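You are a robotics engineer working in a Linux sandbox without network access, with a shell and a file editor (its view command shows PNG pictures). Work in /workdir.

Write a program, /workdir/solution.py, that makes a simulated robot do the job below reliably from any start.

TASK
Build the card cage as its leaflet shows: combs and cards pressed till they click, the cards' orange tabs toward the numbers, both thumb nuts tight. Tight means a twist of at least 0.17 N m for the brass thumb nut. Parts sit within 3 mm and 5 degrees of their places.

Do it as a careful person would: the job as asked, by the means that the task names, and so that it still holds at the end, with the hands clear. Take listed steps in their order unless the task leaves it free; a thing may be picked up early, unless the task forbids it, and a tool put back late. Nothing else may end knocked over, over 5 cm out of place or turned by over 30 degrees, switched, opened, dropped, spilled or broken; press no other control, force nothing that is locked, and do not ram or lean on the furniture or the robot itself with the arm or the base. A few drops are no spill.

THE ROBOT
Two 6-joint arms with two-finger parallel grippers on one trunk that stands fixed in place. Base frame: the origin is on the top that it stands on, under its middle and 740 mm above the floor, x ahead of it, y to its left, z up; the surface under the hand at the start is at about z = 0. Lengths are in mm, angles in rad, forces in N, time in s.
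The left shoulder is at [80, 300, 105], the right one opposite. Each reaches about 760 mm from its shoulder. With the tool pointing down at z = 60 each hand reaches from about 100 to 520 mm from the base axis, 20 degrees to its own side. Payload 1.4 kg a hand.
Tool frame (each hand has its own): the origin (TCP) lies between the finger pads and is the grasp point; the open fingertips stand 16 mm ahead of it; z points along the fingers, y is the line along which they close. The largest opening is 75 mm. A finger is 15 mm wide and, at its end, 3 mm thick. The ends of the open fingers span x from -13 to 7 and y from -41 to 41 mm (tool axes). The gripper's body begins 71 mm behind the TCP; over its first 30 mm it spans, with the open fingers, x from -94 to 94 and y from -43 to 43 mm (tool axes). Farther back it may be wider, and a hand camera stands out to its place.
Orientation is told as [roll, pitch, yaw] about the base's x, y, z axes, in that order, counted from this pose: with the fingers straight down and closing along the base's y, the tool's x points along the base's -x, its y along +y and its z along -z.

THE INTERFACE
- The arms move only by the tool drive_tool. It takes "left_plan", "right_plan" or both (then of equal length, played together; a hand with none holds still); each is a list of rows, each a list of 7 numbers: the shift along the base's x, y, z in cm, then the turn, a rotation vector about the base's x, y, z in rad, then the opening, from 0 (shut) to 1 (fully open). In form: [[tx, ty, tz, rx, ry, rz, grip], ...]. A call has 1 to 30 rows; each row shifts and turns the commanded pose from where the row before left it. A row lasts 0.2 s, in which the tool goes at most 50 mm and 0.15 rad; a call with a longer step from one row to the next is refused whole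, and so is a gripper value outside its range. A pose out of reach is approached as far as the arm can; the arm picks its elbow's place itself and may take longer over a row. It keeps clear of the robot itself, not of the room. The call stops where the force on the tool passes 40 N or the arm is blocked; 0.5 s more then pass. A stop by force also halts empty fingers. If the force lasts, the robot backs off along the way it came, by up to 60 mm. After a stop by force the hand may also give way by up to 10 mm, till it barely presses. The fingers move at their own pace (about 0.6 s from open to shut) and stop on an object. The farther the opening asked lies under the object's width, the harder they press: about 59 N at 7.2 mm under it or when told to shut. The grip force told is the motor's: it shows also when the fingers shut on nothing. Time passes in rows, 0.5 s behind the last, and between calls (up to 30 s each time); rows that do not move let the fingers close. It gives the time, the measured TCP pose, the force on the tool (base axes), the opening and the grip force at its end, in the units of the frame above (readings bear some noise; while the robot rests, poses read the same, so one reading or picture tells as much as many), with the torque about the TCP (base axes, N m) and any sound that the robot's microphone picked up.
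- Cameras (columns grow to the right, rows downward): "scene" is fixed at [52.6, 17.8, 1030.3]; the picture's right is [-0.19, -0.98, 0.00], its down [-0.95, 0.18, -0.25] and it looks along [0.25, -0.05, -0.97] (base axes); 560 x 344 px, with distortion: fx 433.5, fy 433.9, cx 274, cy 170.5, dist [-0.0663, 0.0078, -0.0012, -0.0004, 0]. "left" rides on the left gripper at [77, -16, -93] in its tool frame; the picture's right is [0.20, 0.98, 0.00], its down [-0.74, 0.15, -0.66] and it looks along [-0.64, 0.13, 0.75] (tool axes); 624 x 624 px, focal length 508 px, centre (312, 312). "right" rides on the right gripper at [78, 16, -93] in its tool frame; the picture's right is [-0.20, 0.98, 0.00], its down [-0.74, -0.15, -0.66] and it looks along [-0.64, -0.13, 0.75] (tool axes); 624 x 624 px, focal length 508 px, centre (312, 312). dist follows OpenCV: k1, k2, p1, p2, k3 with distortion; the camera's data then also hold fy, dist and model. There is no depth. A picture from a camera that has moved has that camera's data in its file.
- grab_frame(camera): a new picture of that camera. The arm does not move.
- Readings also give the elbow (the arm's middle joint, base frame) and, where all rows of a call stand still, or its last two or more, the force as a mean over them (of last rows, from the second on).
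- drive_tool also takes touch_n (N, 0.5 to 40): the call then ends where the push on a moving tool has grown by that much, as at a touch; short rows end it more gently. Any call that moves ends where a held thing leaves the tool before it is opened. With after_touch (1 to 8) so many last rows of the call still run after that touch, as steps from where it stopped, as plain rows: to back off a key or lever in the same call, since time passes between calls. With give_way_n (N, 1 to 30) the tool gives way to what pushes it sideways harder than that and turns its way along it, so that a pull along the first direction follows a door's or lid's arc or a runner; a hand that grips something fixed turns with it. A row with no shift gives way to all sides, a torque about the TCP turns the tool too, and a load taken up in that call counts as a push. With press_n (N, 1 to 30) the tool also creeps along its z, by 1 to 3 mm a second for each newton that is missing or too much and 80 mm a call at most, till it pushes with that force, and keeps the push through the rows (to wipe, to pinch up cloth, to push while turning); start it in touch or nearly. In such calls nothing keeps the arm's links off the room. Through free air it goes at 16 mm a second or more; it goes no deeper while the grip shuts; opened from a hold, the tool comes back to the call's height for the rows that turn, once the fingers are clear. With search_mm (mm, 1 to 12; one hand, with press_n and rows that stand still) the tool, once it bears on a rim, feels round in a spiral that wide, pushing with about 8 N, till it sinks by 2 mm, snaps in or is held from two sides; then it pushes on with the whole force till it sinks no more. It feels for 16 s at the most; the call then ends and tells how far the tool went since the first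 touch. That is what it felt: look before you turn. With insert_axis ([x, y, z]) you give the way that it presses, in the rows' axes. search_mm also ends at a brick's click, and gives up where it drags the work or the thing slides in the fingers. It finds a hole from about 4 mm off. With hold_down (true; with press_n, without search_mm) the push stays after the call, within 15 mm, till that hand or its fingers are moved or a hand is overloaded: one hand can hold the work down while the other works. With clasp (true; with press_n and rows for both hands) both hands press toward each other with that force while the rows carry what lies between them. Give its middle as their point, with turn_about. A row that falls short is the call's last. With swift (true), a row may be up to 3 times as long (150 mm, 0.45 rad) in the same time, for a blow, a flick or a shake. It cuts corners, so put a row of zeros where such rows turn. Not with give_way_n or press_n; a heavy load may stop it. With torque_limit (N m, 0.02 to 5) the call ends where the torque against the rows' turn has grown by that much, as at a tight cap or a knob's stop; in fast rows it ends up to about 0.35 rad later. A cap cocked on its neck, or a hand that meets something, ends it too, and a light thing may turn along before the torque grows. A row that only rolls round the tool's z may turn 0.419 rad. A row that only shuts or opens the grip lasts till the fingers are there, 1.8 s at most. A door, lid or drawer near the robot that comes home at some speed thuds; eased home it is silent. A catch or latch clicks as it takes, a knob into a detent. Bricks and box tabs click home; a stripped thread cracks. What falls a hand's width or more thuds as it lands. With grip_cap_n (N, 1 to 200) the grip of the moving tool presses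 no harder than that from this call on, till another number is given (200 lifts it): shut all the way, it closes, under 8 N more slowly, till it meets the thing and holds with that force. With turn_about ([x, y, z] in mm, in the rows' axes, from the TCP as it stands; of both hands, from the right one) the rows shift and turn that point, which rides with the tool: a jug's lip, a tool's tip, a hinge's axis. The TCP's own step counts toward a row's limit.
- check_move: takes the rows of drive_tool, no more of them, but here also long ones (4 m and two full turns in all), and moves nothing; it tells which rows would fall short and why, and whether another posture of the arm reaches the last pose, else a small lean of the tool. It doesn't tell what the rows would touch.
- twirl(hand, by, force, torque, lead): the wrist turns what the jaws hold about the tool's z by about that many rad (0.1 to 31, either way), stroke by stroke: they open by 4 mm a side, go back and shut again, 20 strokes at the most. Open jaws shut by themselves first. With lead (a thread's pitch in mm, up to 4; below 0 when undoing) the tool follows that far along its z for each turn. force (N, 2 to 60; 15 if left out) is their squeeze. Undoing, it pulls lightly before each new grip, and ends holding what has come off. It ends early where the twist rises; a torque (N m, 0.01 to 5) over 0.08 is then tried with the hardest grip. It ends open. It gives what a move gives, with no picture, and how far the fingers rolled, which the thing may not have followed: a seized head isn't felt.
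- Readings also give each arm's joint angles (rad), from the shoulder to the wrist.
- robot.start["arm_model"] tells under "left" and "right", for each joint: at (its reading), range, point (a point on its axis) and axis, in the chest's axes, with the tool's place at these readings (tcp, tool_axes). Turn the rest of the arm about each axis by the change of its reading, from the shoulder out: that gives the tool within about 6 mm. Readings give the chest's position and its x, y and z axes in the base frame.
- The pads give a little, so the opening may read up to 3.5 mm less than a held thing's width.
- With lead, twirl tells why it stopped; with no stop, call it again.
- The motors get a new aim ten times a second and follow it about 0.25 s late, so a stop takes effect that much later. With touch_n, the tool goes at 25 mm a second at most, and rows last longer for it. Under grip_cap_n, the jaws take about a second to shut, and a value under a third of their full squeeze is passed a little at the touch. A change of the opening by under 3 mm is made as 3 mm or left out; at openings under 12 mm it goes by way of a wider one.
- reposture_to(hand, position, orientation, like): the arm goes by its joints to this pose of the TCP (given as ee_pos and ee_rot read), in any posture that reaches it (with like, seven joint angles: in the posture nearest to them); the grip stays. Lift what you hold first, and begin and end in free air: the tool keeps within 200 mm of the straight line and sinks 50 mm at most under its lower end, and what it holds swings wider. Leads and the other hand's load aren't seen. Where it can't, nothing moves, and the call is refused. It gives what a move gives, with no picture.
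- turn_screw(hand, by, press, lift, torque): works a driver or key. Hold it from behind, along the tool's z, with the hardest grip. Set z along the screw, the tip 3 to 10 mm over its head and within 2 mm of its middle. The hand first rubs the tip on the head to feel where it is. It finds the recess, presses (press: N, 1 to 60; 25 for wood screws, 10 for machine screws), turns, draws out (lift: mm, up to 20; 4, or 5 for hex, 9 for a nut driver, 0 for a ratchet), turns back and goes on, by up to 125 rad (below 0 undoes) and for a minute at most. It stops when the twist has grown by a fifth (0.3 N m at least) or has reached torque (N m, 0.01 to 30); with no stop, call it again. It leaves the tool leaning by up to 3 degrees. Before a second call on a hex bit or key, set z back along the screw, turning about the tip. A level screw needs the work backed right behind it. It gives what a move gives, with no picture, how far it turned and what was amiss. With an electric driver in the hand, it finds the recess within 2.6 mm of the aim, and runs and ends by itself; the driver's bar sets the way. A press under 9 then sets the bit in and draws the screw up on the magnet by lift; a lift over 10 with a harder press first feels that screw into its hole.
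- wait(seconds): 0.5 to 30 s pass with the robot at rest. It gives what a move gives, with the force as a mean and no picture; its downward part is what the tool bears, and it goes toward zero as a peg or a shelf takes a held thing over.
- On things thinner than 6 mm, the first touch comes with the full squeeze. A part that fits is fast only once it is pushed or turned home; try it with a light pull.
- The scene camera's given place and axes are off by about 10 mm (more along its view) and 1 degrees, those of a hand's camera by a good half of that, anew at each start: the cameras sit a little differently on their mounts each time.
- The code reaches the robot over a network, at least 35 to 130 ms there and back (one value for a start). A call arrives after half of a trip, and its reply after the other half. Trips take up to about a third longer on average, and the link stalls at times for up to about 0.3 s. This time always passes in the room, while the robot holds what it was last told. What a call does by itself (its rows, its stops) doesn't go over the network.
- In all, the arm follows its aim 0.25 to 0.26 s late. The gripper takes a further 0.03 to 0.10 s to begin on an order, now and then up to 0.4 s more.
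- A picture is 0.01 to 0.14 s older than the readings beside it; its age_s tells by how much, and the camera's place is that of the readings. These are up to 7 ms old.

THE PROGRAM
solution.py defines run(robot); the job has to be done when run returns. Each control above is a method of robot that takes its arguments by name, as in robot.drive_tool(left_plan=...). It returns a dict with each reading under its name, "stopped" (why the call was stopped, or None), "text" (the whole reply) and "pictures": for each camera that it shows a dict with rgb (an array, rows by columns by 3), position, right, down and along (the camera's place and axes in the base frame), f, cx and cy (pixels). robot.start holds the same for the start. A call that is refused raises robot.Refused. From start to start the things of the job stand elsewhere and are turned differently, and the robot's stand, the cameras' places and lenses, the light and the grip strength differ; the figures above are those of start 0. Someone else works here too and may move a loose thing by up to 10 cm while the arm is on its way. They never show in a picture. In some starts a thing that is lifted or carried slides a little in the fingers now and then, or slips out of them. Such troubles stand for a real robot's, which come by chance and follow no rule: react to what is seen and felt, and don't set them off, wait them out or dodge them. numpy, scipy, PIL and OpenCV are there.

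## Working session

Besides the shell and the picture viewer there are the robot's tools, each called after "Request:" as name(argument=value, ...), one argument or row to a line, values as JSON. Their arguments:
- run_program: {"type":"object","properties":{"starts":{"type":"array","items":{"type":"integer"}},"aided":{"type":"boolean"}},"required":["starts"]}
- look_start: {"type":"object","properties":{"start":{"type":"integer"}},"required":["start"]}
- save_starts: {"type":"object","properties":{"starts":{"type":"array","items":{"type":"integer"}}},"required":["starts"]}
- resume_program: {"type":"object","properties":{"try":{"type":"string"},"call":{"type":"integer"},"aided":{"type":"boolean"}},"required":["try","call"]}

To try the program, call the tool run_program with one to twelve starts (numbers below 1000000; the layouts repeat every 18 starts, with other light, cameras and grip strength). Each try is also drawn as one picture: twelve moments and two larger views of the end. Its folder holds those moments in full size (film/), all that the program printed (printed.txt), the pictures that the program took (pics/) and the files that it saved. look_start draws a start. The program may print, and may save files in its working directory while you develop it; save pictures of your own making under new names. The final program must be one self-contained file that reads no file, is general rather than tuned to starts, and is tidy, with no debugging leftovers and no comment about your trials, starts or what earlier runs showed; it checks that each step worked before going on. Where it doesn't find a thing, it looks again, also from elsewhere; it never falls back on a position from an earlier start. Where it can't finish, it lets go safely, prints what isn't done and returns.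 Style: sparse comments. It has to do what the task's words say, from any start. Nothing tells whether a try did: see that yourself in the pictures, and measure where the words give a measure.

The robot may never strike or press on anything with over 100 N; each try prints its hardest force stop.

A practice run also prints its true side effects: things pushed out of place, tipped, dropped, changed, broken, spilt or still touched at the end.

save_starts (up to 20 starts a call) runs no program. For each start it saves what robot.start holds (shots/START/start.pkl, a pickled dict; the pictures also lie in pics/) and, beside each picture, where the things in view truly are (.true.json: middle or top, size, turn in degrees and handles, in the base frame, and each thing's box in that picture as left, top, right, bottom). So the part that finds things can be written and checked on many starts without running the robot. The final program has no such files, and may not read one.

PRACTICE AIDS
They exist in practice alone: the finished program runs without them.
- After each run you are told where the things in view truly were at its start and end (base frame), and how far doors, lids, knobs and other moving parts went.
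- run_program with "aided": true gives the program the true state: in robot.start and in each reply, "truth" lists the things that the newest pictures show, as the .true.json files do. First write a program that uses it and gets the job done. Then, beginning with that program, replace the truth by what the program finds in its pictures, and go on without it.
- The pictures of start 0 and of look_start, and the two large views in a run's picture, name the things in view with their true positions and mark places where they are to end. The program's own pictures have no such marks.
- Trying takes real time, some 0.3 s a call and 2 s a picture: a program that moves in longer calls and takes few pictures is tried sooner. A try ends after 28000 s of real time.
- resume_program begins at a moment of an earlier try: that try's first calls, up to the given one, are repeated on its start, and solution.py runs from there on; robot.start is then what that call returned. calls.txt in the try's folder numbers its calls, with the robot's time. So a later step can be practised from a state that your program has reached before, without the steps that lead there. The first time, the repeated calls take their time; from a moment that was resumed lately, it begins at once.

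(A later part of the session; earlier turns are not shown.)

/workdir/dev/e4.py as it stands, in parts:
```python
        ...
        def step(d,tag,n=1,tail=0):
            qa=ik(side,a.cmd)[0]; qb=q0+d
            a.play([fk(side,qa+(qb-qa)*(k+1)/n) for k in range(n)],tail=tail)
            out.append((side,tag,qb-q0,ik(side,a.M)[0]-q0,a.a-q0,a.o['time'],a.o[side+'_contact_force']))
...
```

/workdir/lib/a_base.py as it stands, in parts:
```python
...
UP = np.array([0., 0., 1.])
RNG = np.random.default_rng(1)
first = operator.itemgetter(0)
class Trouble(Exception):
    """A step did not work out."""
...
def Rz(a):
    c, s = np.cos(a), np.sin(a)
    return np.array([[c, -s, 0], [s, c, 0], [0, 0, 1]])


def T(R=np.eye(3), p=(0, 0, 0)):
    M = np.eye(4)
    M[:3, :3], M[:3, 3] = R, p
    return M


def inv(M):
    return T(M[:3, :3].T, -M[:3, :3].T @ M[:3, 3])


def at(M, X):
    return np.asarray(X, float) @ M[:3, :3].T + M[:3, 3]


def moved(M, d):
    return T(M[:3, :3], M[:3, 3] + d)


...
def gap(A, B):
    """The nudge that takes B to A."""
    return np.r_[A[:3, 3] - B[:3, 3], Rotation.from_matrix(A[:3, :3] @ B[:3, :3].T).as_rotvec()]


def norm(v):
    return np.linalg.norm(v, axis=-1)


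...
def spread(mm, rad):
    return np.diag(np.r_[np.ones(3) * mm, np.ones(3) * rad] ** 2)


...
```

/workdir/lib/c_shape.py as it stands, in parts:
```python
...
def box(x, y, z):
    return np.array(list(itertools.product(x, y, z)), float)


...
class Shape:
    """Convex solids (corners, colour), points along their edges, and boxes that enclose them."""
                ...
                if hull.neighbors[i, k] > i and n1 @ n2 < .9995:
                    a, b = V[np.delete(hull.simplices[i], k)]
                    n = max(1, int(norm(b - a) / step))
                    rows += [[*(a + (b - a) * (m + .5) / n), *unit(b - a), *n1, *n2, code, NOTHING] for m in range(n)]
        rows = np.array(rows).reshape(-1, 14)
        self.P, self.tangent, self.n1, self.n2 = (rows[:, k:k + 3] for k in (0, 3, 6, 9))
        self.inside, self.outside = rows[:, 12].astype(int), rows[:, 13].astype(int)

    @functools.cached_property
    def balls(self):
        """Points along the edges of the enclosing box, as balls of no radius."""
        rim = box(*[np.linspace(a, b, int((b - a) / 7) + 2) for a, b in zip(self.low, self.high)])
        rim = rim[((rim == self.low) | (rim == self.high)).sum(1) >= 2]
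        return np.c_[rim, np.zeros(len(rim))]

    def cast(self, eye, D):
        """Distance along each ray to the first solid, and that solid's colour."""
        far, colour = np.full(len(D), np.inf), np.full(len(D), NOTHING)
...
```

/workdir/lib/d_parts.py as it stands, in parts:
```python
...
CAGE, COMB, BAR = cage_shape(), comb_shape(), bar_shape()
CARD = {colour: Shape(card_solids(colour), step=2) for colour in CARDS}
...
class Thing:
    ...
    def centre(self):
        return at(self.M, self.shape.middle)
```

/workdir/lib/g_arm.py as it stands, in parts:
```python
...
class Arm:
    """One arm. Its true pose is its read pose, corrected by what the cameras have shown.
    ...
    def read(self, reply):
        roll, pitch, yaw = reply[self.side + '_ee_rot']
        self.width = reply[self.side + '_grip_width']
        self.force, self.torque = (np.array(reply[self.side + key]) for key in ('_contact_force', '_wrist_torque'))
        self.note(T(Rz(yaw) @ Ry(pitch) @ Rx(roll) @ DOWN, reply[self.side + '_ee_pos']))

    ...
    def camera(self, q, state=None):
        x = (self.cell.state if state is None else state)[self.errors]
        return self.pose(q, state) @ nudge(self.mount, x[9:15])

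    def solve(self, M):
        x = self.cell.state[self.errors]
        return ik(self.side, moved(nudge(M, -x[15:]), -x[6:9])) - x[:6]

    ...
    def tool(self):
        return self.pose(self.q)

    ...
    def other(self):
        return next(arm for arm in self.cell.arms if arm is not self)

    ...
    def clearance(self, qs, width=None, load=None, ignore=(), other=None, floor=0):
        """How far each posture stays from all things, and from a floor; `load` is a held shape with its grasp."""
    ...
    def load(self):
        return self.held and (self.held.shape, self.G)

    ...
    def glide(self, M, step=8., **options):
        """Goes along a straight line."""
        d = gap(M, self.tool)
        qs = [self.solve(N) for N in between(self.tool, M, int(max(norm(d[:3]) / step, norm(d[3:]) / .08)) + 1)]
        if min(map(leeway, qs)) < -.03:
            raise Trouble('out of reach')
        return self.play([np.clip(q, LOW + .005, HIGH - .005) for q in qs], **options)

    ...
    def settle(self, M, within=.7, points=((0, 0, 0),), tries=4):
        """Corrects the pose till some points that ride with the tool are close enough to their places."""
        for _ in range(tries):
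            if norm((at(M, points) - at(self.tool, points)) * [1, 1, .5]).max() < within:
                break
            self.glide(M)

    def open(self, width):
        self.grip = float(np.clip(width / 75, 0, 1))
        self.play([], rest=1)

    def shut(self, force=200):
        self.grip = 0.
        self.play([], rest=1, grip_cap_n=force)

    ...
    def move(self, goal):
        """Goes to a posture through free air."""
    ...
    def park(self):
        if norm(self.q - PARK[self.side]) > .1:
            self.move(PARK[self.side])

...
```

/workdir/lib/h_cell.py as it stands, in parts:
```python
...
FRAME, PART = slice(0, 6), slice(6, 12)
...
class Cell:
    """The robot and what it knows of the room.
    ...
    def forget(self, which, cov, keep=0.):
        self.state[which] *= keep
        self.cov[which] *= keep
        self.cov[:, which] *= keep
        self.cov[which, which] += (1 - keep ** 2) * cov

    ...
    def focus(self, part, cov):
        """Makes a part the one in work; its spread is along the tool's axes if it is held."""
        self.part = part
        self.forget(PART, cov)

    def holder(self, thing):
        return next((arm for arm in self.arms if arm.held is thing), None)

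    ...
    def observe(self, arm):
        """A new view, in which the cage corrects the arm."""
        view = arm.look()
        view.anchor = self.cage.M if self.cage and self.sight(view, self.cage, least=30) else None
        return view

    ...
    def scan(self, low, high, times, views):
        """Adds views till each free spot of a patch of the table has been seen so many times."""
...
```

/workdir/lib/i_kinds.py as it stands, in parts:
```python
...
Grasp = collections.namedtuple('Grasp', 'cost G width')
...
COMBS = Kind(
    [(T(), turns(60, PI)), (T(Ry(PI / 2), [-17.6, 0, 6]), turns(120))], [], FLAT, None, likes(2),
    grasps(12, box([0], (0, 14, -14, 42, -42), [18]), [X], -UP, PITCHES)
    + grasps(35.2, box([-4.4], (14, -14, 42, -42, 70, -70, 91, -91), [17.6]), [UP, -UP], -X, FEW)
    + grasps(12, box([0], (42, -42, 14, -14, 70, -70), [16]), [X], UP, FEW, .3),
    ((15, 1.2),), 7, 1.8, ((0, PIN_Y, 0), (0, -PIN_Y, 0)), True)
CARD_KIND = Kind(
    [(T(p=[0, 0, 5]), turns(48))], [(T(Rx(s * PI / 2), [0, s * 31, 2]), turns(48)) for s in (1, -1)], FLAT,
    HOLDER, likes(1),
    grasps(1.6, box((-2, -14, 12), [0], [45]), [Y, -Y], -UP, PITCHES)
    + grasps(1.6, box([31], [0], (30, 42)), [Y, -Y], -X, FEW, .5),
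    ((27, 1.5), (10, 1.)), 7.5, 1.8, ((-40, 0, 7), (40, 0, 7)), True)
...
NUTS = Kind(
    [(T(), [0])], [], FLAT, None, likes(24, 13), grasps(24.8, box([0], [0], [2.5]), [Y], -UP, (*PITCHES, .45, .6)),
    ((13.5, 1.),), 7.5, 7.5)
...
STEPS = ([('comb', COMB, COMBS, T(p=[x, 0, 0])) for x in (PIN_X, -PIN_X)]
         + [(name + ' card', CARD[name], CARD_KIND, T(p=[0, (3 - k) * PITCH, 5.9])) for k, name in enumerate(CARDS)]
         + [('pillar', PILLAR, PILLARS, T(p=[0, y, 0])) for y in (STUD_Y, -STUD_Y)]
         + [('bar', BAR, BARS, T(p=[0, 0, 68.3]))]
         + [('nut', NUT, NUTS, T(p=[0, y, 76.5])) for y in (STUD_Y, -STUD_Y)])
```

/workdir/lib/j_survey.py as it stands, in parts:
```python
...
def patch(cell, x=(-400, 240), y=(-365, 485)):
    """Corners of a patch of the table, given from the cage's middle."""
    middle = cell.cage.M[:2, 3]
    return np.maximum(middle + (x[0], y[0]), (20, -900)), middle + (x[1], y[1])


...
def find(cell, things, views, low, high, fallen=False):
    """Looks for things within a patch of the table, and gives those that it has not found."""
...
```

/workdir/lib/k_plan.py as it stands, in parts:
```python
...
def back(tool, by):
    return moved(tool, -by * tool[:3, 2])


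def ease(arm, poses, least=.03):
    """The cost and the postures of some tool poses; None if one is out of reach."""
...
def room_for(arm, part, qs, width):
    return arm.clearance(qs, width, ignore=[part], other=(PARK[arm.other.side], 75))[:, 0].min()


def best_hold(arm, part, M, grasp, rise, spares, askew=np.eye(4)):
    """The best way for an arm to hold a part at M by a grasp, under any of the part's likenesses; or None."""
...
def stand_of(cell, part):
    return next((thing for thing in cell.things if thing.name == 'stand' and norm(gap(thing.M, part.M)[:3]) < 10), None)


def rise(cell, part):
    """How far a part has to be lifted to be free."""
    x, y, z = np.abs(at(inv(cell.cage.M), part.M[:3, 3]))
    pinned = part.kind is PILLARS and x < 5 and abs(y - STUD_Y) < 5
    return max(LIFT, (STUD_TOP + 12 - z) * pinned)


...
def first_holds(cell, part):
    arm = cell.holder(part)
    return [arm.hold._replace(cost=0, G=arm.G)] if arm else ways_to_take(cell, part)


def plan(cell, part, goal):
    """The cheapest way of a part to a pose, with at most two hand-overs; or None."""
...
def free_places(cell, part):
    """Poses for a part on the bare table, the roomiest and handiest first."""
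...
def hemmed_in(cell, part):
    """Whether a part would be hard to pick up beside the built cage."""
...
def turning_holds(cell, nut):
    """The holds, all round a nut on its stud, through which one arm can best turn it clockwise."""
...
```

```bash
cd /workdir && cat > lib/l_handle.py <<'EOF'
# ---------------------------------------------------------------- handling parts

IN_HAND = spread([2.5, .7, 2.5], [.02, .04, .02])
SLID = spread([9, 1, 7], [.03, .15, .03])
CREEP = spread([.4, .1, .4], [.002, .005, .002])


def watch(cell, *arms):
    """Looks at the part in work with some arms' cameras; tells whether any saw it."""
    return any([cell.sight(cell.observe(arm), cell.part) for arm in arms])


def lose(cell, part):
    for arm in cell.arms:
        arm.held = None
    cell.things.remove(part)
    cell.part = None
    raise Trouble('the %s is not where it was' % part.name)


def seek(cell, part):
    """Looks for a part round its last known place, and then all over the table."""
    low, high = patch(cell)
    rounds, views = [((low, high), 3), ((low, high), 6)], []
    if part.M is not None:
        near = np.clip(part.centre[:2] - 170, low, high - 200), np.clip(part.centre[:2] + 170, low + 200, high)
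        rounds = [(near, 2), (near, 4)] + rounds
    for corners, times in rounds:
        if not find(cell, [part], cell.scan(*corners, times, views), *corners, fallen=True):
            part.fresh = True
            return
    raise Trouble('the %s is nowhere to be seen' % part.name)


def gripping(arm, hold):
    return max(.2, hold.width - 5) < arm.width < hold.width + 5


def check_grip(cell, arm):
    if not gripping(arm, arm.hold):
        lose(cell, arm.held)


def locate(cell, *arms):
    """Finds anew how a held part sits between the fingers."""
    part = cell.part
    check_grip(cell, cell.holder(part))
    cell.cov[PART, PART] += CREEP
    if watch(cell, *arms):
        return True
    cell.focus(part, SLID)
    return watch(cell, *arms)


def reach_for(cell, part, hold):
    """Brings open fingers round a part, guided by their camera, and shuts them."""
    arm, stand, planned = hold.arm, stand_of(cell, part), part.M

    def goal(away=0):
        return back(part.M @ hold.G @ hold.askew, away)

    arm.open(hold.width + hold.spare)
    arm.move(arm.solve(goal(APPROACH)))
    if cell.holder(part):
        cell.forget(arm.slack, spread(4, .012))
    else:
        cell.focus(part, part.kind.doubt + spread(2.5, .01))
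    trusted, part.fresh = part.fresh or cell.holder(part), False
    if not watch(cell, arm) and not trusted:
        lose(cell, part)
    if stand:
        stand.M = part.M
    if not cell.holder(part) and norm(gap(part.M, planned)[:3]) > 12:
        raise Trouble('the %s has moved' % part.name)
    arm.glide(goal(18))
    arm.settle(goal(18))
    watch(cell, arm)
    arm.settle(goal(18), 1)
    if arm.glide(goal(1.5), 4, touch_n=12)['stopped'] and gap(goal(), arm.tool)[:3] @ arm.tool[:3, 2] > 4:
        raise Trouble('the fingers met something')
    arm.settle(goal(), 1, tries=2)
    arm.shut()


def take(cell, part, hold):
    arm = hold.arm
    arm.other.park()
    reach_for(cell, part, hold)
    if not gripping(arm, hold):
        lose(cell, part)
    height, part.home = rise(cell, part), part.M
    arm.held, arm.hold, arm.G = part, hold, hold.G
    cell.focus(part, IN_HAND)
    arm.glide(moved(arm.tool, 12 * UP), 3)
    arm.glide(moved(arm.tool, (height - 12) * UP))
    locate(cell, arm)


def let_go(arm, spare):
    arm.held = None
    arm.open(arm.hold.width + spare)
    withdraw(arm, APPROACH)


def withdraw(arm, by):
    """Backs the fingers off as far as the arm can, up to some length."""
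    for length in (by, by * .7, by * .4):
        if ease(arm, [back(arm.tool, length)], -.02):
            arm.glide(back(arm.tool, 10), 3)
            arm.glide(back(arm.tool, length - 10))
            return


def hand_over(cell, part, q, hold):
    giver, taker = cell.holder(part), hold.arm
    taker.park()
    giver.move(q)
    locate(cell, giver)
    reach_for(cell, part, hold)
    if not gripping(taker, hold):
        raise Trouble('the other hand missed the %s' % part.name)
    taker.held, taker.hold, taker.G = part, hold, hold.G
    let_go(giver, 20)
    giver.park()
    cell.focus(part, IN_HAND)
    locate(cell, taker)


def relabel(arm, G):
    """Counts a held part as the likeness of itself that G holds."""
    arm.G, arm.held.M = G, arm.tool @ inv(G)


def relax(arm, force=3):
    """Leaves just a light, straight push on a held part."""
    for _ in range(4):
        arm.push(force, arm.held.centre)
        if norm(arm.force - force * UP) < 5:
            break


def set_down(cell, part, places):
    """Puts a part down at the first of some places that its hand can get to, picking it up first if need be."""
    for place, start in itertools.product(places, first_holds(cell, part)[:4]):
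        if best_hold(start.arm, part, place, Grasp(0, start.G, start.width), LIFT, (14,)):
            break
    else:
        raise Trouble('no place for the %s' % part.name)
    arm = start.arm
    if not arm.held:
        take(cell, part, start)
    end = best_hold(arm, part, place, Grasp(0, arm.G, start.width), LIFT, (14, 8))
    if not end:
        raise Trouble('the %s sits askew' % part.name)
    relabel(arm, end.G)
    arm.move(arm.solve(moved(place, 30 * UP) @ arm.G))
    locate(cell, arm)
    arm.settle(moved(place, 20 * UP) @ arm.G)
    arm.glide(moved(place, -3 * UP) @ arm.G, 3, touch_n=7)
    relax(arm)
    let_go(arm, end.spare)
    part.M, part.hemmed = T(place[:3, :3], [*part.M[:2, 3], place[2, 3]]), None


def fetch(cell, part, goal):
    """Gets a part into a hand that can put it at a goal; gives that arm."""
    for _ in range(7):
        way, arm = plan(cell, part, goal), cell.holder(part)
        if not way:
            set_down(cell, part, free_places(cell, part))
        elif not arm:
            take(cell, part, way.first)
        elif way.meeting:
            hand_over(cell, part, *way.meeting)
        else:
            relabel(arm, way.last.G)
            arm.hold = way.last
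            return arm
    raise Trouble('no hold on the %s will do' % part.name)


def recover(cell):
    """Frees both hands after a mishap."""
    for arm in cell.arms:
        if arm.held and not gripping(arm, arm.hold):
            with contextlib.suppress(Trouble):
                lose(cell, arm.held)
    for arm in sorted(cell.arms, key=lambda arm: bool(arm.held)):
        with contextlib.suppress(Trouble):
            if arm.held:
                for _ in range(6):
                    if arm.clearance([arm.q], load=arm.load).min() < 10:
                        arm.glide(moved(arm.tool, 20 * UP), 4, touch_n=20)
            elif arm.clearance([arm.q]).min() < 12:
                if not arm.grip:
                    arm.open(arm.width + 10)
                withdraw(arm, APPROACH)


EOF
cat > lib/m_job.py <<'EOF'
# ---------------------------------------------------------------- the job

FORCES = (10, 16, 22, 26, 30, 34, 37, 40, 46)
TIGHT, LEAD = .3, .8


def offset(part, goal):
    """How far a part is beside a goal, and how far above it."""
    d = at(inv(goal) @ part.M, part.kind.points) - part.kind.points
    return norm(d[:, :2]).max(), d[:, 2].mean()


def second_eye(cell, arm, part, goal, tools):
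    """Sets the other arm's camera to watch a part and its seat from the side; gives the arms that see them."""
    corners, mine = box(*zip(part.shape.low, part.shape.high)), arm.camera(arm.q)[:3, 2]
    points = np.vstack([at(part.M, corners), at(goal, corners[1::2]), at(cell.cage.M, box((-48, 48), (-108, 108), [36]))])
    aimed = cell.aim(arm.other, points, 200, lambda C, q: 2 * abs(C[:3, 2] @ mine), ignore=[part],
                     passing=[arm.solve(tool) for tool in tools])
    return [arm.other, arm] if aimed else [arm]


def follow(cell, eyes):
    if not locate(cell, *eyes):
        raise Trouble('the %s is not to be seen in the hand' % cell.part.name)


def line_up(cell, eyes, goal, within):
    arm = eyes[-1]
    for k in range(7):
        beside, above = offset(arm.held, goal)
        if beside < within * (1 + k / 8) and abs(above) < 2.2:
            return
        arm.glide(goal @ arm.G, 4, **({'touch_n': 10} if above > 5 else {}))
        arm.settle(goal @ arm.G, .6, at(inv(arm.G), arm.held.kind.points), 3)
        follow(cell, eyes)
    raise Trouble('the %s does not line up' % arm.held.name)


def enter(cell, eyes, goal):
    """Lowers a held part till it rests on its seat; tells whether it found its way in."""
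    arm, part = eyes[-1], cell.part
    for _ in range(8):
        height = max(-3, offset(part, goal)[1] - 32)
        arm.glide(moved(goal, height * UP) @ arm.G, 2.5, touch_n=8)
        follow(cell, eyes)
        above = offset(part, goal)[1]
        if above > part.kind.caught or above < 7.5:
            break
    return above < part.kind.caught


def press(cell, arm):
    """Pushes a held part down ever harder, till it clicks."""
    part, clicks = arm.held, cell.clicks
    for force in FORCES:
        stopped = arm.push(force, at(part.M, np.mean(part.kind.points, 0)))['stopped']
        if cell.clicks > clicks or stopped:
            break


def insert(cell, arm, goal):
    """Carries a held part to its seat, puts it in, lets go and checks it."""
    part, kind = arm.held, arm.held.kind
    hover = moved(goal, (kind.stages[0][0] + 10) * UP)
    arm.other.park()
    arm.move(arm.solve(hover @ arm.G))
    eyes = second_eye(cell, arm, part, goal, [goal @ arm.G, back(goal @ arm.G, APPROACH)])
    cell.focus(part, SLID)
    follow(cell, eyes)
    if not ease(arm, [goal @ arm.G, hover @ arm.G], 0) or room_for(arm, part, [arm.solve(goal @ arm.G)], arm.width) < 1:
        raise Trouble('the %s has slid in the fingers' % part.name)
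    clicks = cell.clicks
    for attempt in range(4):
        aim = moved(goal, RNG.normal(0, .3 * attempt, 3) * (1, 1, 0))
        for height, within in kind.stages[-1 if attempt else 0:]:
            line_up(cell, eyes, moved(aim, height * UP), within)
        if enter(cell, eyes, aim):
            break
        arm.glide(moved(arm.tool, 5 * UP), 3)
    else:
        raise Trouble('the %s does not go in' % part.name)
    if not kind.clicks:
        relax(arm, 7)
    elif cell.clicks == clicks:
        press(cell, arm)
    relax(arm)
    let_go(arm, arm.hold.spare)
    cell.focus(part, spread(2, .015))
    if not watch(cell, *eyes):
        lose(cell, part)
    beside, above = offset(part, goal)
    if beside > 2.5 or above > kind.seated or kind.clicks and cell.clicks == clicks:
        raise Trouble('the %s is not home' % part.name)


def twist(arm):
    return arm.torque @ UP


def tighten(cell, nut, goal):
    """Runs a nut down its stud, stroke by stroke under a light grip, and then tightens it by feel."""
    nut.M = moved(goal, offset(nut, goal)[1] * UP)
    holds = turning_holds(cell, nut)
    arm, width, free, snug = holds[0].arm, holds[0].width, [], False
    arm.hold = holds[0]
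    arm.other.park()
    arm.open(width + 12)
    arm.move(arm.solve(back(nut.M @ holds[0].G, APPROACH)))
    cell.observe(arm)
    arm.glide(back(nut.M @ holds[0].G, 18))
    for stroke in range(60):
        if stroke % 3 == 0:
            cell.focus(nut, spread([.5, .5, 1.5], .005))
            watch(cell, arm)
            nut.M = moved(goal, max(0, offset(nut, goal)[1]) * UP)
        arm.settle(nut.M @ holds[0].G, 1)
        arm.shut(200 if snug else 12)
        if not gripping(arm, holds[0]):
            raise Trouble('the fingers missed the nut')
        start = arm.tool @ inv(holds[0].G)
        if snug:
            for turn in np.arange(1, 60) * .015:
                arm.play([arm.solve(arm.tool @ inv(holds[0].G) @ T(Rz(-.015)) @ holds[0].G)], rest=2)
                say('   tight', turn, arm.torque, arm.force, dd(arm.tool @ inv(holds[0].G), start))
                if twist(arm) > TIGHT:
                    let_go(arm, 12)
                    return
        else:
            sunk = -LEAD / 48 * np.arange(len(holds)) - .5
            reply = arm.play([arm.solve(moved(start, z * UP) @ hold.G) for z, hold in zip(sunk, holds)], torque_limit=.12)
            snug = bool(reply['stopped'])
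            say('  stroke', stroke, arm.torque, arm.force, arm.width, dd(arm.tool @ inv(holds[0].G), start), dd(nut.M, goal)[:3]); tru(cell, 'brass')
        arm.open(width + 10)
        behind = [hold for hold in holds if gap(arm.tool, nut.M @ hold.G)[5] < .05]
        arm.play([arm.solve(nut.M @ hold.G) for hold in behind[::-1]])
    raise Trouble('the nut does not get tight')


def choose(cell, spares, goals):
    """The one of some like parts that had best go in first."""
    def cost(order):
        places, total = [part.M for part in order], 0
        for part, goal in zip(order, goals):
            way = plan(cell, part, goal)
            total, part.M = total + (way.cost if way else 20), goal
        for part, M in zip(order, places):
            part.M = M
        return total

    known = [part for part in spares if part in cell.things]
    return min(itertools.permutations(known), key=cost)[0] if len(known) > 1 else (known or spares)[0]


def rescue_nuts(cell):
    """Moves nuts into the open that the growing cage would shut in."""
    for nut in [thing for thing in cell.things if thing.kind is NUTS]:
        if nut.hemmed is None:
            nut.hemmed = hemmed_in(cell, nut)
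        if nut.hemmed > 3 and any(hold.cost < nut.hemmed - 1 for hold in first_holds(cell, nut)):
            set_down(cell, nut, free_places(cell, nut))


def persist(cell, action, attempts=7):
    for left in range(attempts)[::-1]:
        try:
            return action()
        except (Trouble, cell.robot.Refused) as trouble:
            recover(cell)
            if not left:
                raise Trouble(trouble) from None
            print('trying again:', trouble)


def fit(cell, part, goal):
    if part not in cell.things:
        seek(cell, part)
    insert(cell, fetch(cell, part, goal), goal)


def build(cell, parts):
    for k, (name, shape, kind, seat) in list(enumerate(STEPS))[sum(part.done for part in parts):]:
        if kind in (COMBS, CARD_KIND):
            with contextlib.suppress(Trouble):
                persist(cell, lambda: rescue_nuts(cell), 3)
        goals = [cell.cage.M @ step[3] for step in STEPS[k:] if step[0] == name]
        part = choose(cell, [part for part in parts if part.name == name and not part.done], goals)
        persist(cell, lambda: fit(cell, part, goals[0]))
        if kind is NUTS:
            persist(cell, lambda: tighten(cell, part, goals[0]), 3)
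        part.M, part.done, cell.part = goals[0], True, None
        if kind is COMBS:
            cell.things.remove(part)
            cell.cage.shape = cell.cage.shape.joined(shape, seat)
        checkpoint(cell, parts, k)


def run(robot):
    cell, parts = Cell(robot), []
    try:
        parts = explore(cell)
        checkpoint(cell, parts, -1)
        build(cell, parts)
    except (Trouble, robot.Refused) as trouble:
        print('Stopped: %s. Not done: %s.' % (trouble, ', '.join(
            step[0] for step in STEPS[sum(part.done for part in parts):])))
    for arm in cell.arms:
        with contextlib.suppress(Trouble, robot.Refused):
            if arm.held:
                set_down(cell, arm.held, [arm.held.home] + free_places(cell, arm.held))
        with contextlib.suppress(Trouble, robot.Refused):
            arm.park()
EOF
python3 - <<'EOF'
def sub(f, a, b):
    s = open(f).read(); assert s.count(a) == 1, (f, a, s.count(a)); open(f, 'w').write(s.replace(a, b))
sub('lib/c_shape.py', '''    @functools.cached_property
    def balls(self):''', '''    def joined(self, other, M):
        """This shape with another one fixed to it at M."""
        shape = Shape(self.solids + [(at(M, V), colour) for V, colour in other.solids], step=4)
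        shape.bulk = self.bulk + [(M @ N, half) for N, half in other.bulk]
        return shape

    @functools.cached_property
    def balls(self):''')
EOF
cat > dev/log.py <<'EOF'


import pickle, time, traceback, glob, sys
LOG = []
T0 = time.time()
_call, _look = Arm.call, Arm.look
_print, _out = print, open('dev.txt', 'w')
def say(*a, **k): _print(*a, **k, file=_out, flush=True)
def print(*a, **k): say('PRINT', *a, **k); _print(*a, **k)
def call(self, control, **kw):
    r = _call(self, control, **kw)
    c = self.cell
    c.truth = r.get('truth') or getattr(c, 'truth', None)
    c.n = getattr(c, 'n', 0) + 1
    c.t = r['time']
    extra = [l for l in r['text'].split('\n') if l and 'joints allow' not in l and not l.startswith(('left_', 'right_', 'time', 'chest', 'stops so far'))]
    if extra or r['stopped']: say('   [%d] %s %s' % (c.n, self.side, control), [e[:150] for e in extra] or r['stopped'], self.force)
    return r
def look(self):
    got = {}
    robot = self.cell.robot
    class R:
        def __getattr__(s, k): return getattr(robot, k)
        def grab_frame(s, **kw):
            got['r'] = robot.grab_frame(**kw); return got['r']
    self.cell.robot = R()
    snap_log()
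    try: v = _look(self)
    finally: self.cell.robot = robot
    c = self.cell
    c.n = getattr(c, 'n', 0) + 1
    c.truth = got['r'].get('truth') or getattr(c, 'truth', None)
    if got['r'].get('heard'): say('   heard in look', got['r']['heard'])
    pic = dict(v.picture); pic['rgb'] = None
    LOG.append(dict(side=self.side, pic=pic, view=v, cell=c, n=c.n, q=self.q.copy(), width=self.width, truth=got['r'].get('truth'), held=self.held and self.held.name))
    v.index = len(LOG) - 1
    return v
def name_of(shape):
    for k, s in list(CARD.items()) + list(globals().items()):
        if s is shape and k not in ('shape', 's'): return k
    return 'CAGE'
def snap_log():
    if LOG and 'view' in LOG[-1]:
        e = LOG[-1]; v, c = e.pop('view'), e.pop('cell')
        e.update(C=v.C, white=np.array(v.white), covers=[(name_of(s), M) for s, M in v.covers], things=[(name_of(t.shape), t.M.copy(), t is c.part) for t in c.things], combs=(len(c.cage.shape.bulk) - len(CAGE.bulk)) if c.cage else 0)
_play = Arm.play
def play(self, *a, **k):
    snap_log(); return _play(self, *a, **k)
Arm.call, Arm.look, Arm.play = call, look, play
def save_log():
    snap_log(); pickle.dump(LOG, open('log.pkl', 'wb')); say('real time %.0f cpu %.0f' % (time.time() - T0, time.process_time()))
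np.set_printoptions(precision=2, suppress=True, linewidth=200)
def dd(A, B): return gap(A, B) * [1, 1, 1, 57.3, 57.3, 57.3]
WORD = {'red card': 'power', 'black card': 'processor', 'green card': 'memory', 'blue card': 'video', 'yellow card': 'sound', 'white card': 'port', 'nut': 'brass'}
def tru(cell, *words):
    for t in getattr(cell, 'truth', None) or []:
        if any(WORD.get(w, w) in t['name'] for w in words) and (not cell.part or norm(cell.part.centre - t['centre']) < 150): say('      truth', t['name'], t['centre'], t['yaw'], t['tilt'])
_sight = Cell.sight
def sight(self, view, thing, *a, **k):
    M = thing.M; fit = _sight(self, view, thing, *a, **k)
    if thing is not self.cage or not self.part:
        g = getattr(self, 'goal', None); near = g is not None and thing is self.part and norm(g[:2, 3] - thing.M[:2, 3]) < 25
        say('  pic %d [%d] %s %s' % (view.index, self.n, view.arm.side, thing.name), fit and '%d/%d %s' % (fit.found, fit.count, dd(fit.M, M).round(1)),
            'cage' if getattr(view, 'anchor', None) is not None else '', 'err %s' % dd(thing.M, g).round(1) if near else '')
    return fit
Cell.sight = sight
_refine = refine
def refine(shape, M, *a, **k):
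    share, N = _refine(shape, M, *a, **k); say('    refine', name_of(shape), at(N, shape.middle).round(), 'tilt %.0f share %.2f' % (np.degrees(np.arccos(N[2, 2])), share)); return share, N
_push = Arm.push
def push(self, force, point):
    r = _push(self, force, point); g = getattr(self.cell, 'goal', None)
    say('    push', force, 'F', self.force, 'T', self.torque, self.held and g is not None and dd(self.held.M, g).round(1)); return r
Arm.push = push
def desc(h): return '%s %.1f G%s z%s sp%d%s' % (h.arm.side[0], h.cost, h.G[:3, 3].round().astype(int), h.G[:3, 2].round(1), h.spare, ' skew %.2f %.0f' % (h.askew[2, 1], 16 - at(h.askew, [0, 0, 16])[2]) if h.askew[2, 3] else '')
def traced(name):
    f = globals()[name]
    def g(cell, *a, **k):
        say('>', name, '[%d] t=%.0f real=%.0f' % (getattr(cell, 'n', 0), getattr(cell, 't', 0), time.time() - T0), *[desc(x) if isinstance(x, Hold) else '%s %s' % (x.name, x.M is not None and x.centre.round()) if isinstance(x, Thing) else x.side if isinstance(x, Arm) else '' for x in a])
        if name in ('fit', 'tighten'): cell.goal = a[1]
        try: r = f(cell, *a, **k)
        except Trouble as e: say('<', name, 'TROUBLE', e); raise
        finally:
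            if name in ('take', 'insert', 'hand_over', 'enter', 'set_down', 'tighten', 'reach_for') and cell.part:
                say('<', name, 'widths', [x.width for x in cell.arms], cell.part.centre.round(1)); tru(cell, cell.part.name)
        return r
    globals()[name] = g
for _n in ('fit', 'take', 'hand_over', 'set_down', 'insert', 'enter', 'press', 'seek', 'recover', 'tighten', 'reach_for', 'lose'): traced(_n)
def named():
    d = {k: v for k, v in globals().items() if isinstance(v, (Shape, Kind, type))}; d.update({'CARD ' + k: v for k, v in CARD.items()}); return d
def checkpoint(cell, parts, k):
    ids = {id(v): n for n, v in named().items()}; ids[id(cell.robot)] = 'robot'
    class P(pickle.Pickler):
        def persistent_id(s, o): return ids.get(id(o))
    P(open('ck_%s.pkl' % k, 'wb')).dump((cell, parts)); say('CHECKPOINT', k, 'call', cell.n, 'time', cell.t); save_log()
def restore(robot, path):
    d = named(); d['robot'] = robot; run_, name = path.split('/')
    class U(pickle.Unpickler):
        def persistent_load(s, n): return d[n]
    return U(open(glob.glob('/workdir/runs/%s*/ck_%s.pkl' % (run_, name))[0], 'rb')).load()
RESUME = None
_run, _Cell, _explore = run, Cell, explore
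def run(robot):
    global explore
    if RESUME:
        c, parts = restore(robot, RESUME)
        def explore(cell):
            cell.__dict__.update(c.__dict__)
            for arm in cell.arms: arm.cell = cell
            return parts
    try: _run(robot)
    except Exception: say(traceback.format_exc()); _print(traceback.format_exc()[-600:])
    finally: save_log()
EOF
./mk dev/log.py && echo ok
```

```text
ok
```

Request:
run_program(
  starts=[0,1],
  aided=true,
)

```text
start 0: the program ran to its end; ended at 633 s after 587 calls; force stops 0; side effects: none; picture: runs/026_start0/film.png
truly, at the start (base frame, mm): spacer pillar middle [303.0, -270.0, 38.0], turned -90.0 degrees; spacer pillar middle [303.0, -325.0, 38.0], turned -90.0 degrees; locking bar middle [217.0, -104.0, 13.0], turned -90.0 degrees; guide comb middle [302.0, -95.0, 18.0], turned -85.0 degrees; guide comb middle [262.0, -112.0, 18.0], turned -90.0 degrees; power card middle [418.0, -391.0, 37.0], turned -90.0 degrees; processor card middle [418.0, 79.0, 37.0], turned -90.0 degrees; memory card middle [418.0, 169.0, 37.0], turned -90.0 degrees; memory card middle [418.0, -301.0, 37.0], turned -90.0 degrees; video card middle [288.0, 89.0, 37.0], turned -90.0 degrees; sound card middle [418.0, 124.0, 37.0], turned -90.0 degrees; port card middle [418.0, -346.0, 37.0], turned -90.0 degrees; brass thumb nut middle [240.0, -363.0, 7.0], turned 34.0 degrees; brass thumb nut middle [137.0, -63.0, 7.0], turned 86.0 degrees; scrap tray middle [398.0, 315.0, 11.0], turned -90.0 degrees; cooling fan middle [374.0, 530.0, 62.0], turned -90.0 degrees
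truly, at the end (base frame, mm): spacer pillar middle [303.0, -270.0, 38.0], turned -90.0 degrees; spacer pillar middle [303.0, -325.0, 38.0], turned -90.0 degrees; locking bar middle [217.0, -104.0, 13.0], turned -90.0 degrees; guide comb middle [377.0, -110.0, 30.0], turned -90.0 degrees; guide comb middle [459.0, -110.0, 30.0], turned -90.0 degrees; power card middle [418.0, -27.0, 49.0], turned -90.0 degrees; processor card middle [418.0, 79.0, 37.0], turned -90.0 degrees; memory card middle [418.0, 169.0, 37.0], turned -90.0 degrees; memory card middle [418.0, -301.0, 37.0], turned -90.0 degrees; video card middle [288.0, 89.0, 37.0], turned -90.0 degrees; sound card middle [418.0, 124.0, 37.0], turned -90.0 degrees; port card middle [418.0, -346.0, 37.0], turned -90.0 degrees; brass thumb nut middle [240.0, -363.0, 7.0], turned 34.0 degrees; brass thumb nut middle [137.0, -63.0, 7.0], turned 86.0 degrees; scrap tray middle [398.0, 315.0, 11.0], turned -90.0 degrees; cooling fan middle [374.0, 530.0, 62.0], turned -90.0 degrees
trying again: the black card does not line up
trying again: the black card does not line up
trying again: the black card does not line up
trying again: the black card does not line up
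trying again: the black card does not line up
trying again: the black card does not line up
Stopped: the black card does not line up. Not done: black card, green card, green card, blue card, yellow card, white card, pillar, pillar, bar, nut, nut.

start 1: the program ran to its end; ended at 683 s after 569 calls; force stops 0; side effects: none; picture: runs/026_start1/film.png
truly, at the start (base frame, mm): spacer pillar middle [303.0, -220.0, 38.0], turned -90.0 degrees; spacer pillar middle [303.0, -275.0, 38.0], turned -90.0 degrees; locking bar middle [188.0, -48.0, 8.0], turned -90.0 degrees; guide comb middle [322.0, -83.0, 6.0], turned 81.0 degrees; guide comb middle [241.0, -15.0, 18.0], turned -92.0 degrees; power card middle [418.0, -341.0, 37.0], turned -90.0 degrees; memory card middle [418.0, 219.0, 37.0], turned -90.0 degrees; memory card middle [418.0, -251.0, 37.0], turned -90.0 degrees; sound card middle [418.0, 174.0, 37.0], turned -90.0 degrees; port card middle [418.0, -296.0, 37.0], turned -90.0 degrees; brass thumb nut middle [294.0, -333.0, 7.0], turned 126.0 degrees; brass thumb nut middle [204.0, -340.0, 7.0], turned 138.0 degrees; scrap tray middle [398.0, 365.0, 11.0], turned -90.0 degrees; steel thumb nut middle [374.0, 524.0, 76.0], turned -90.0 degrees; leaflet middle [619.0, -167.0, 133.0], turned -91.0 degrees; cooling fan middle [374.0, 580.0, 62.0], turned -90.0 degrees
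truly, at the end (base frame, mm): spacer pillar middle [303.0, -220.0, 38.0], turned -90.0 degrees; spacer pillar middle [303.0, -275.0, 38.0], turned -90.0 degrees; locking bar middle [188.0, -48.0, 8.0], turned -90.0 degrees; guide comb middle [377.0, -60.0, 30.0], turned 90.0 degrees; guide comb middle [459.0, -60.0, 30.0], turned -90.0 degrees; power card middle [418.0, 23.0, 49.0], turned -90.0 degrees; processor card middle [424.0, -5.0, 55.0], turned -90.0 degrees; memory card middle [418.0, 219.0, 37.0], turned -90.0 degrees; memory card middle [418.0, -251.0, 37.0], turned -90.0 degrees; video card middle [288.0, 139.0, 37.0], turned -90.0 degrees; sound card middle [418.0, 174.0, 37.0], turned -90.0 degrees; port card middle [418.0, -296.0, 37.0], turned -90.0 degrees; brass thumb nut middle [294.0, -333.0, 7.0], turned 126.0 degrees; brass thumb nut middle [204.0, -340.0, 7.0], turned 138.0 degrees; scrap tray middle [398.0, 365.0, 11.0], turned -90.0 degrees; steel thumb nut middle [374.0, 524.0, 76.0], turned -90.0 degrees
trying again: the black card does not line up
trying again: the black card does not line up
trying again: the black card does not line up
trying again: the black card does not line up
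trying again: the black card is not where it was
trying again: no place for the black card
Stopped: no place for the black card. Not done: black card, green card, green card, blue card, yellow card, white card, pillar, pillar, bar, nut, nut.
```

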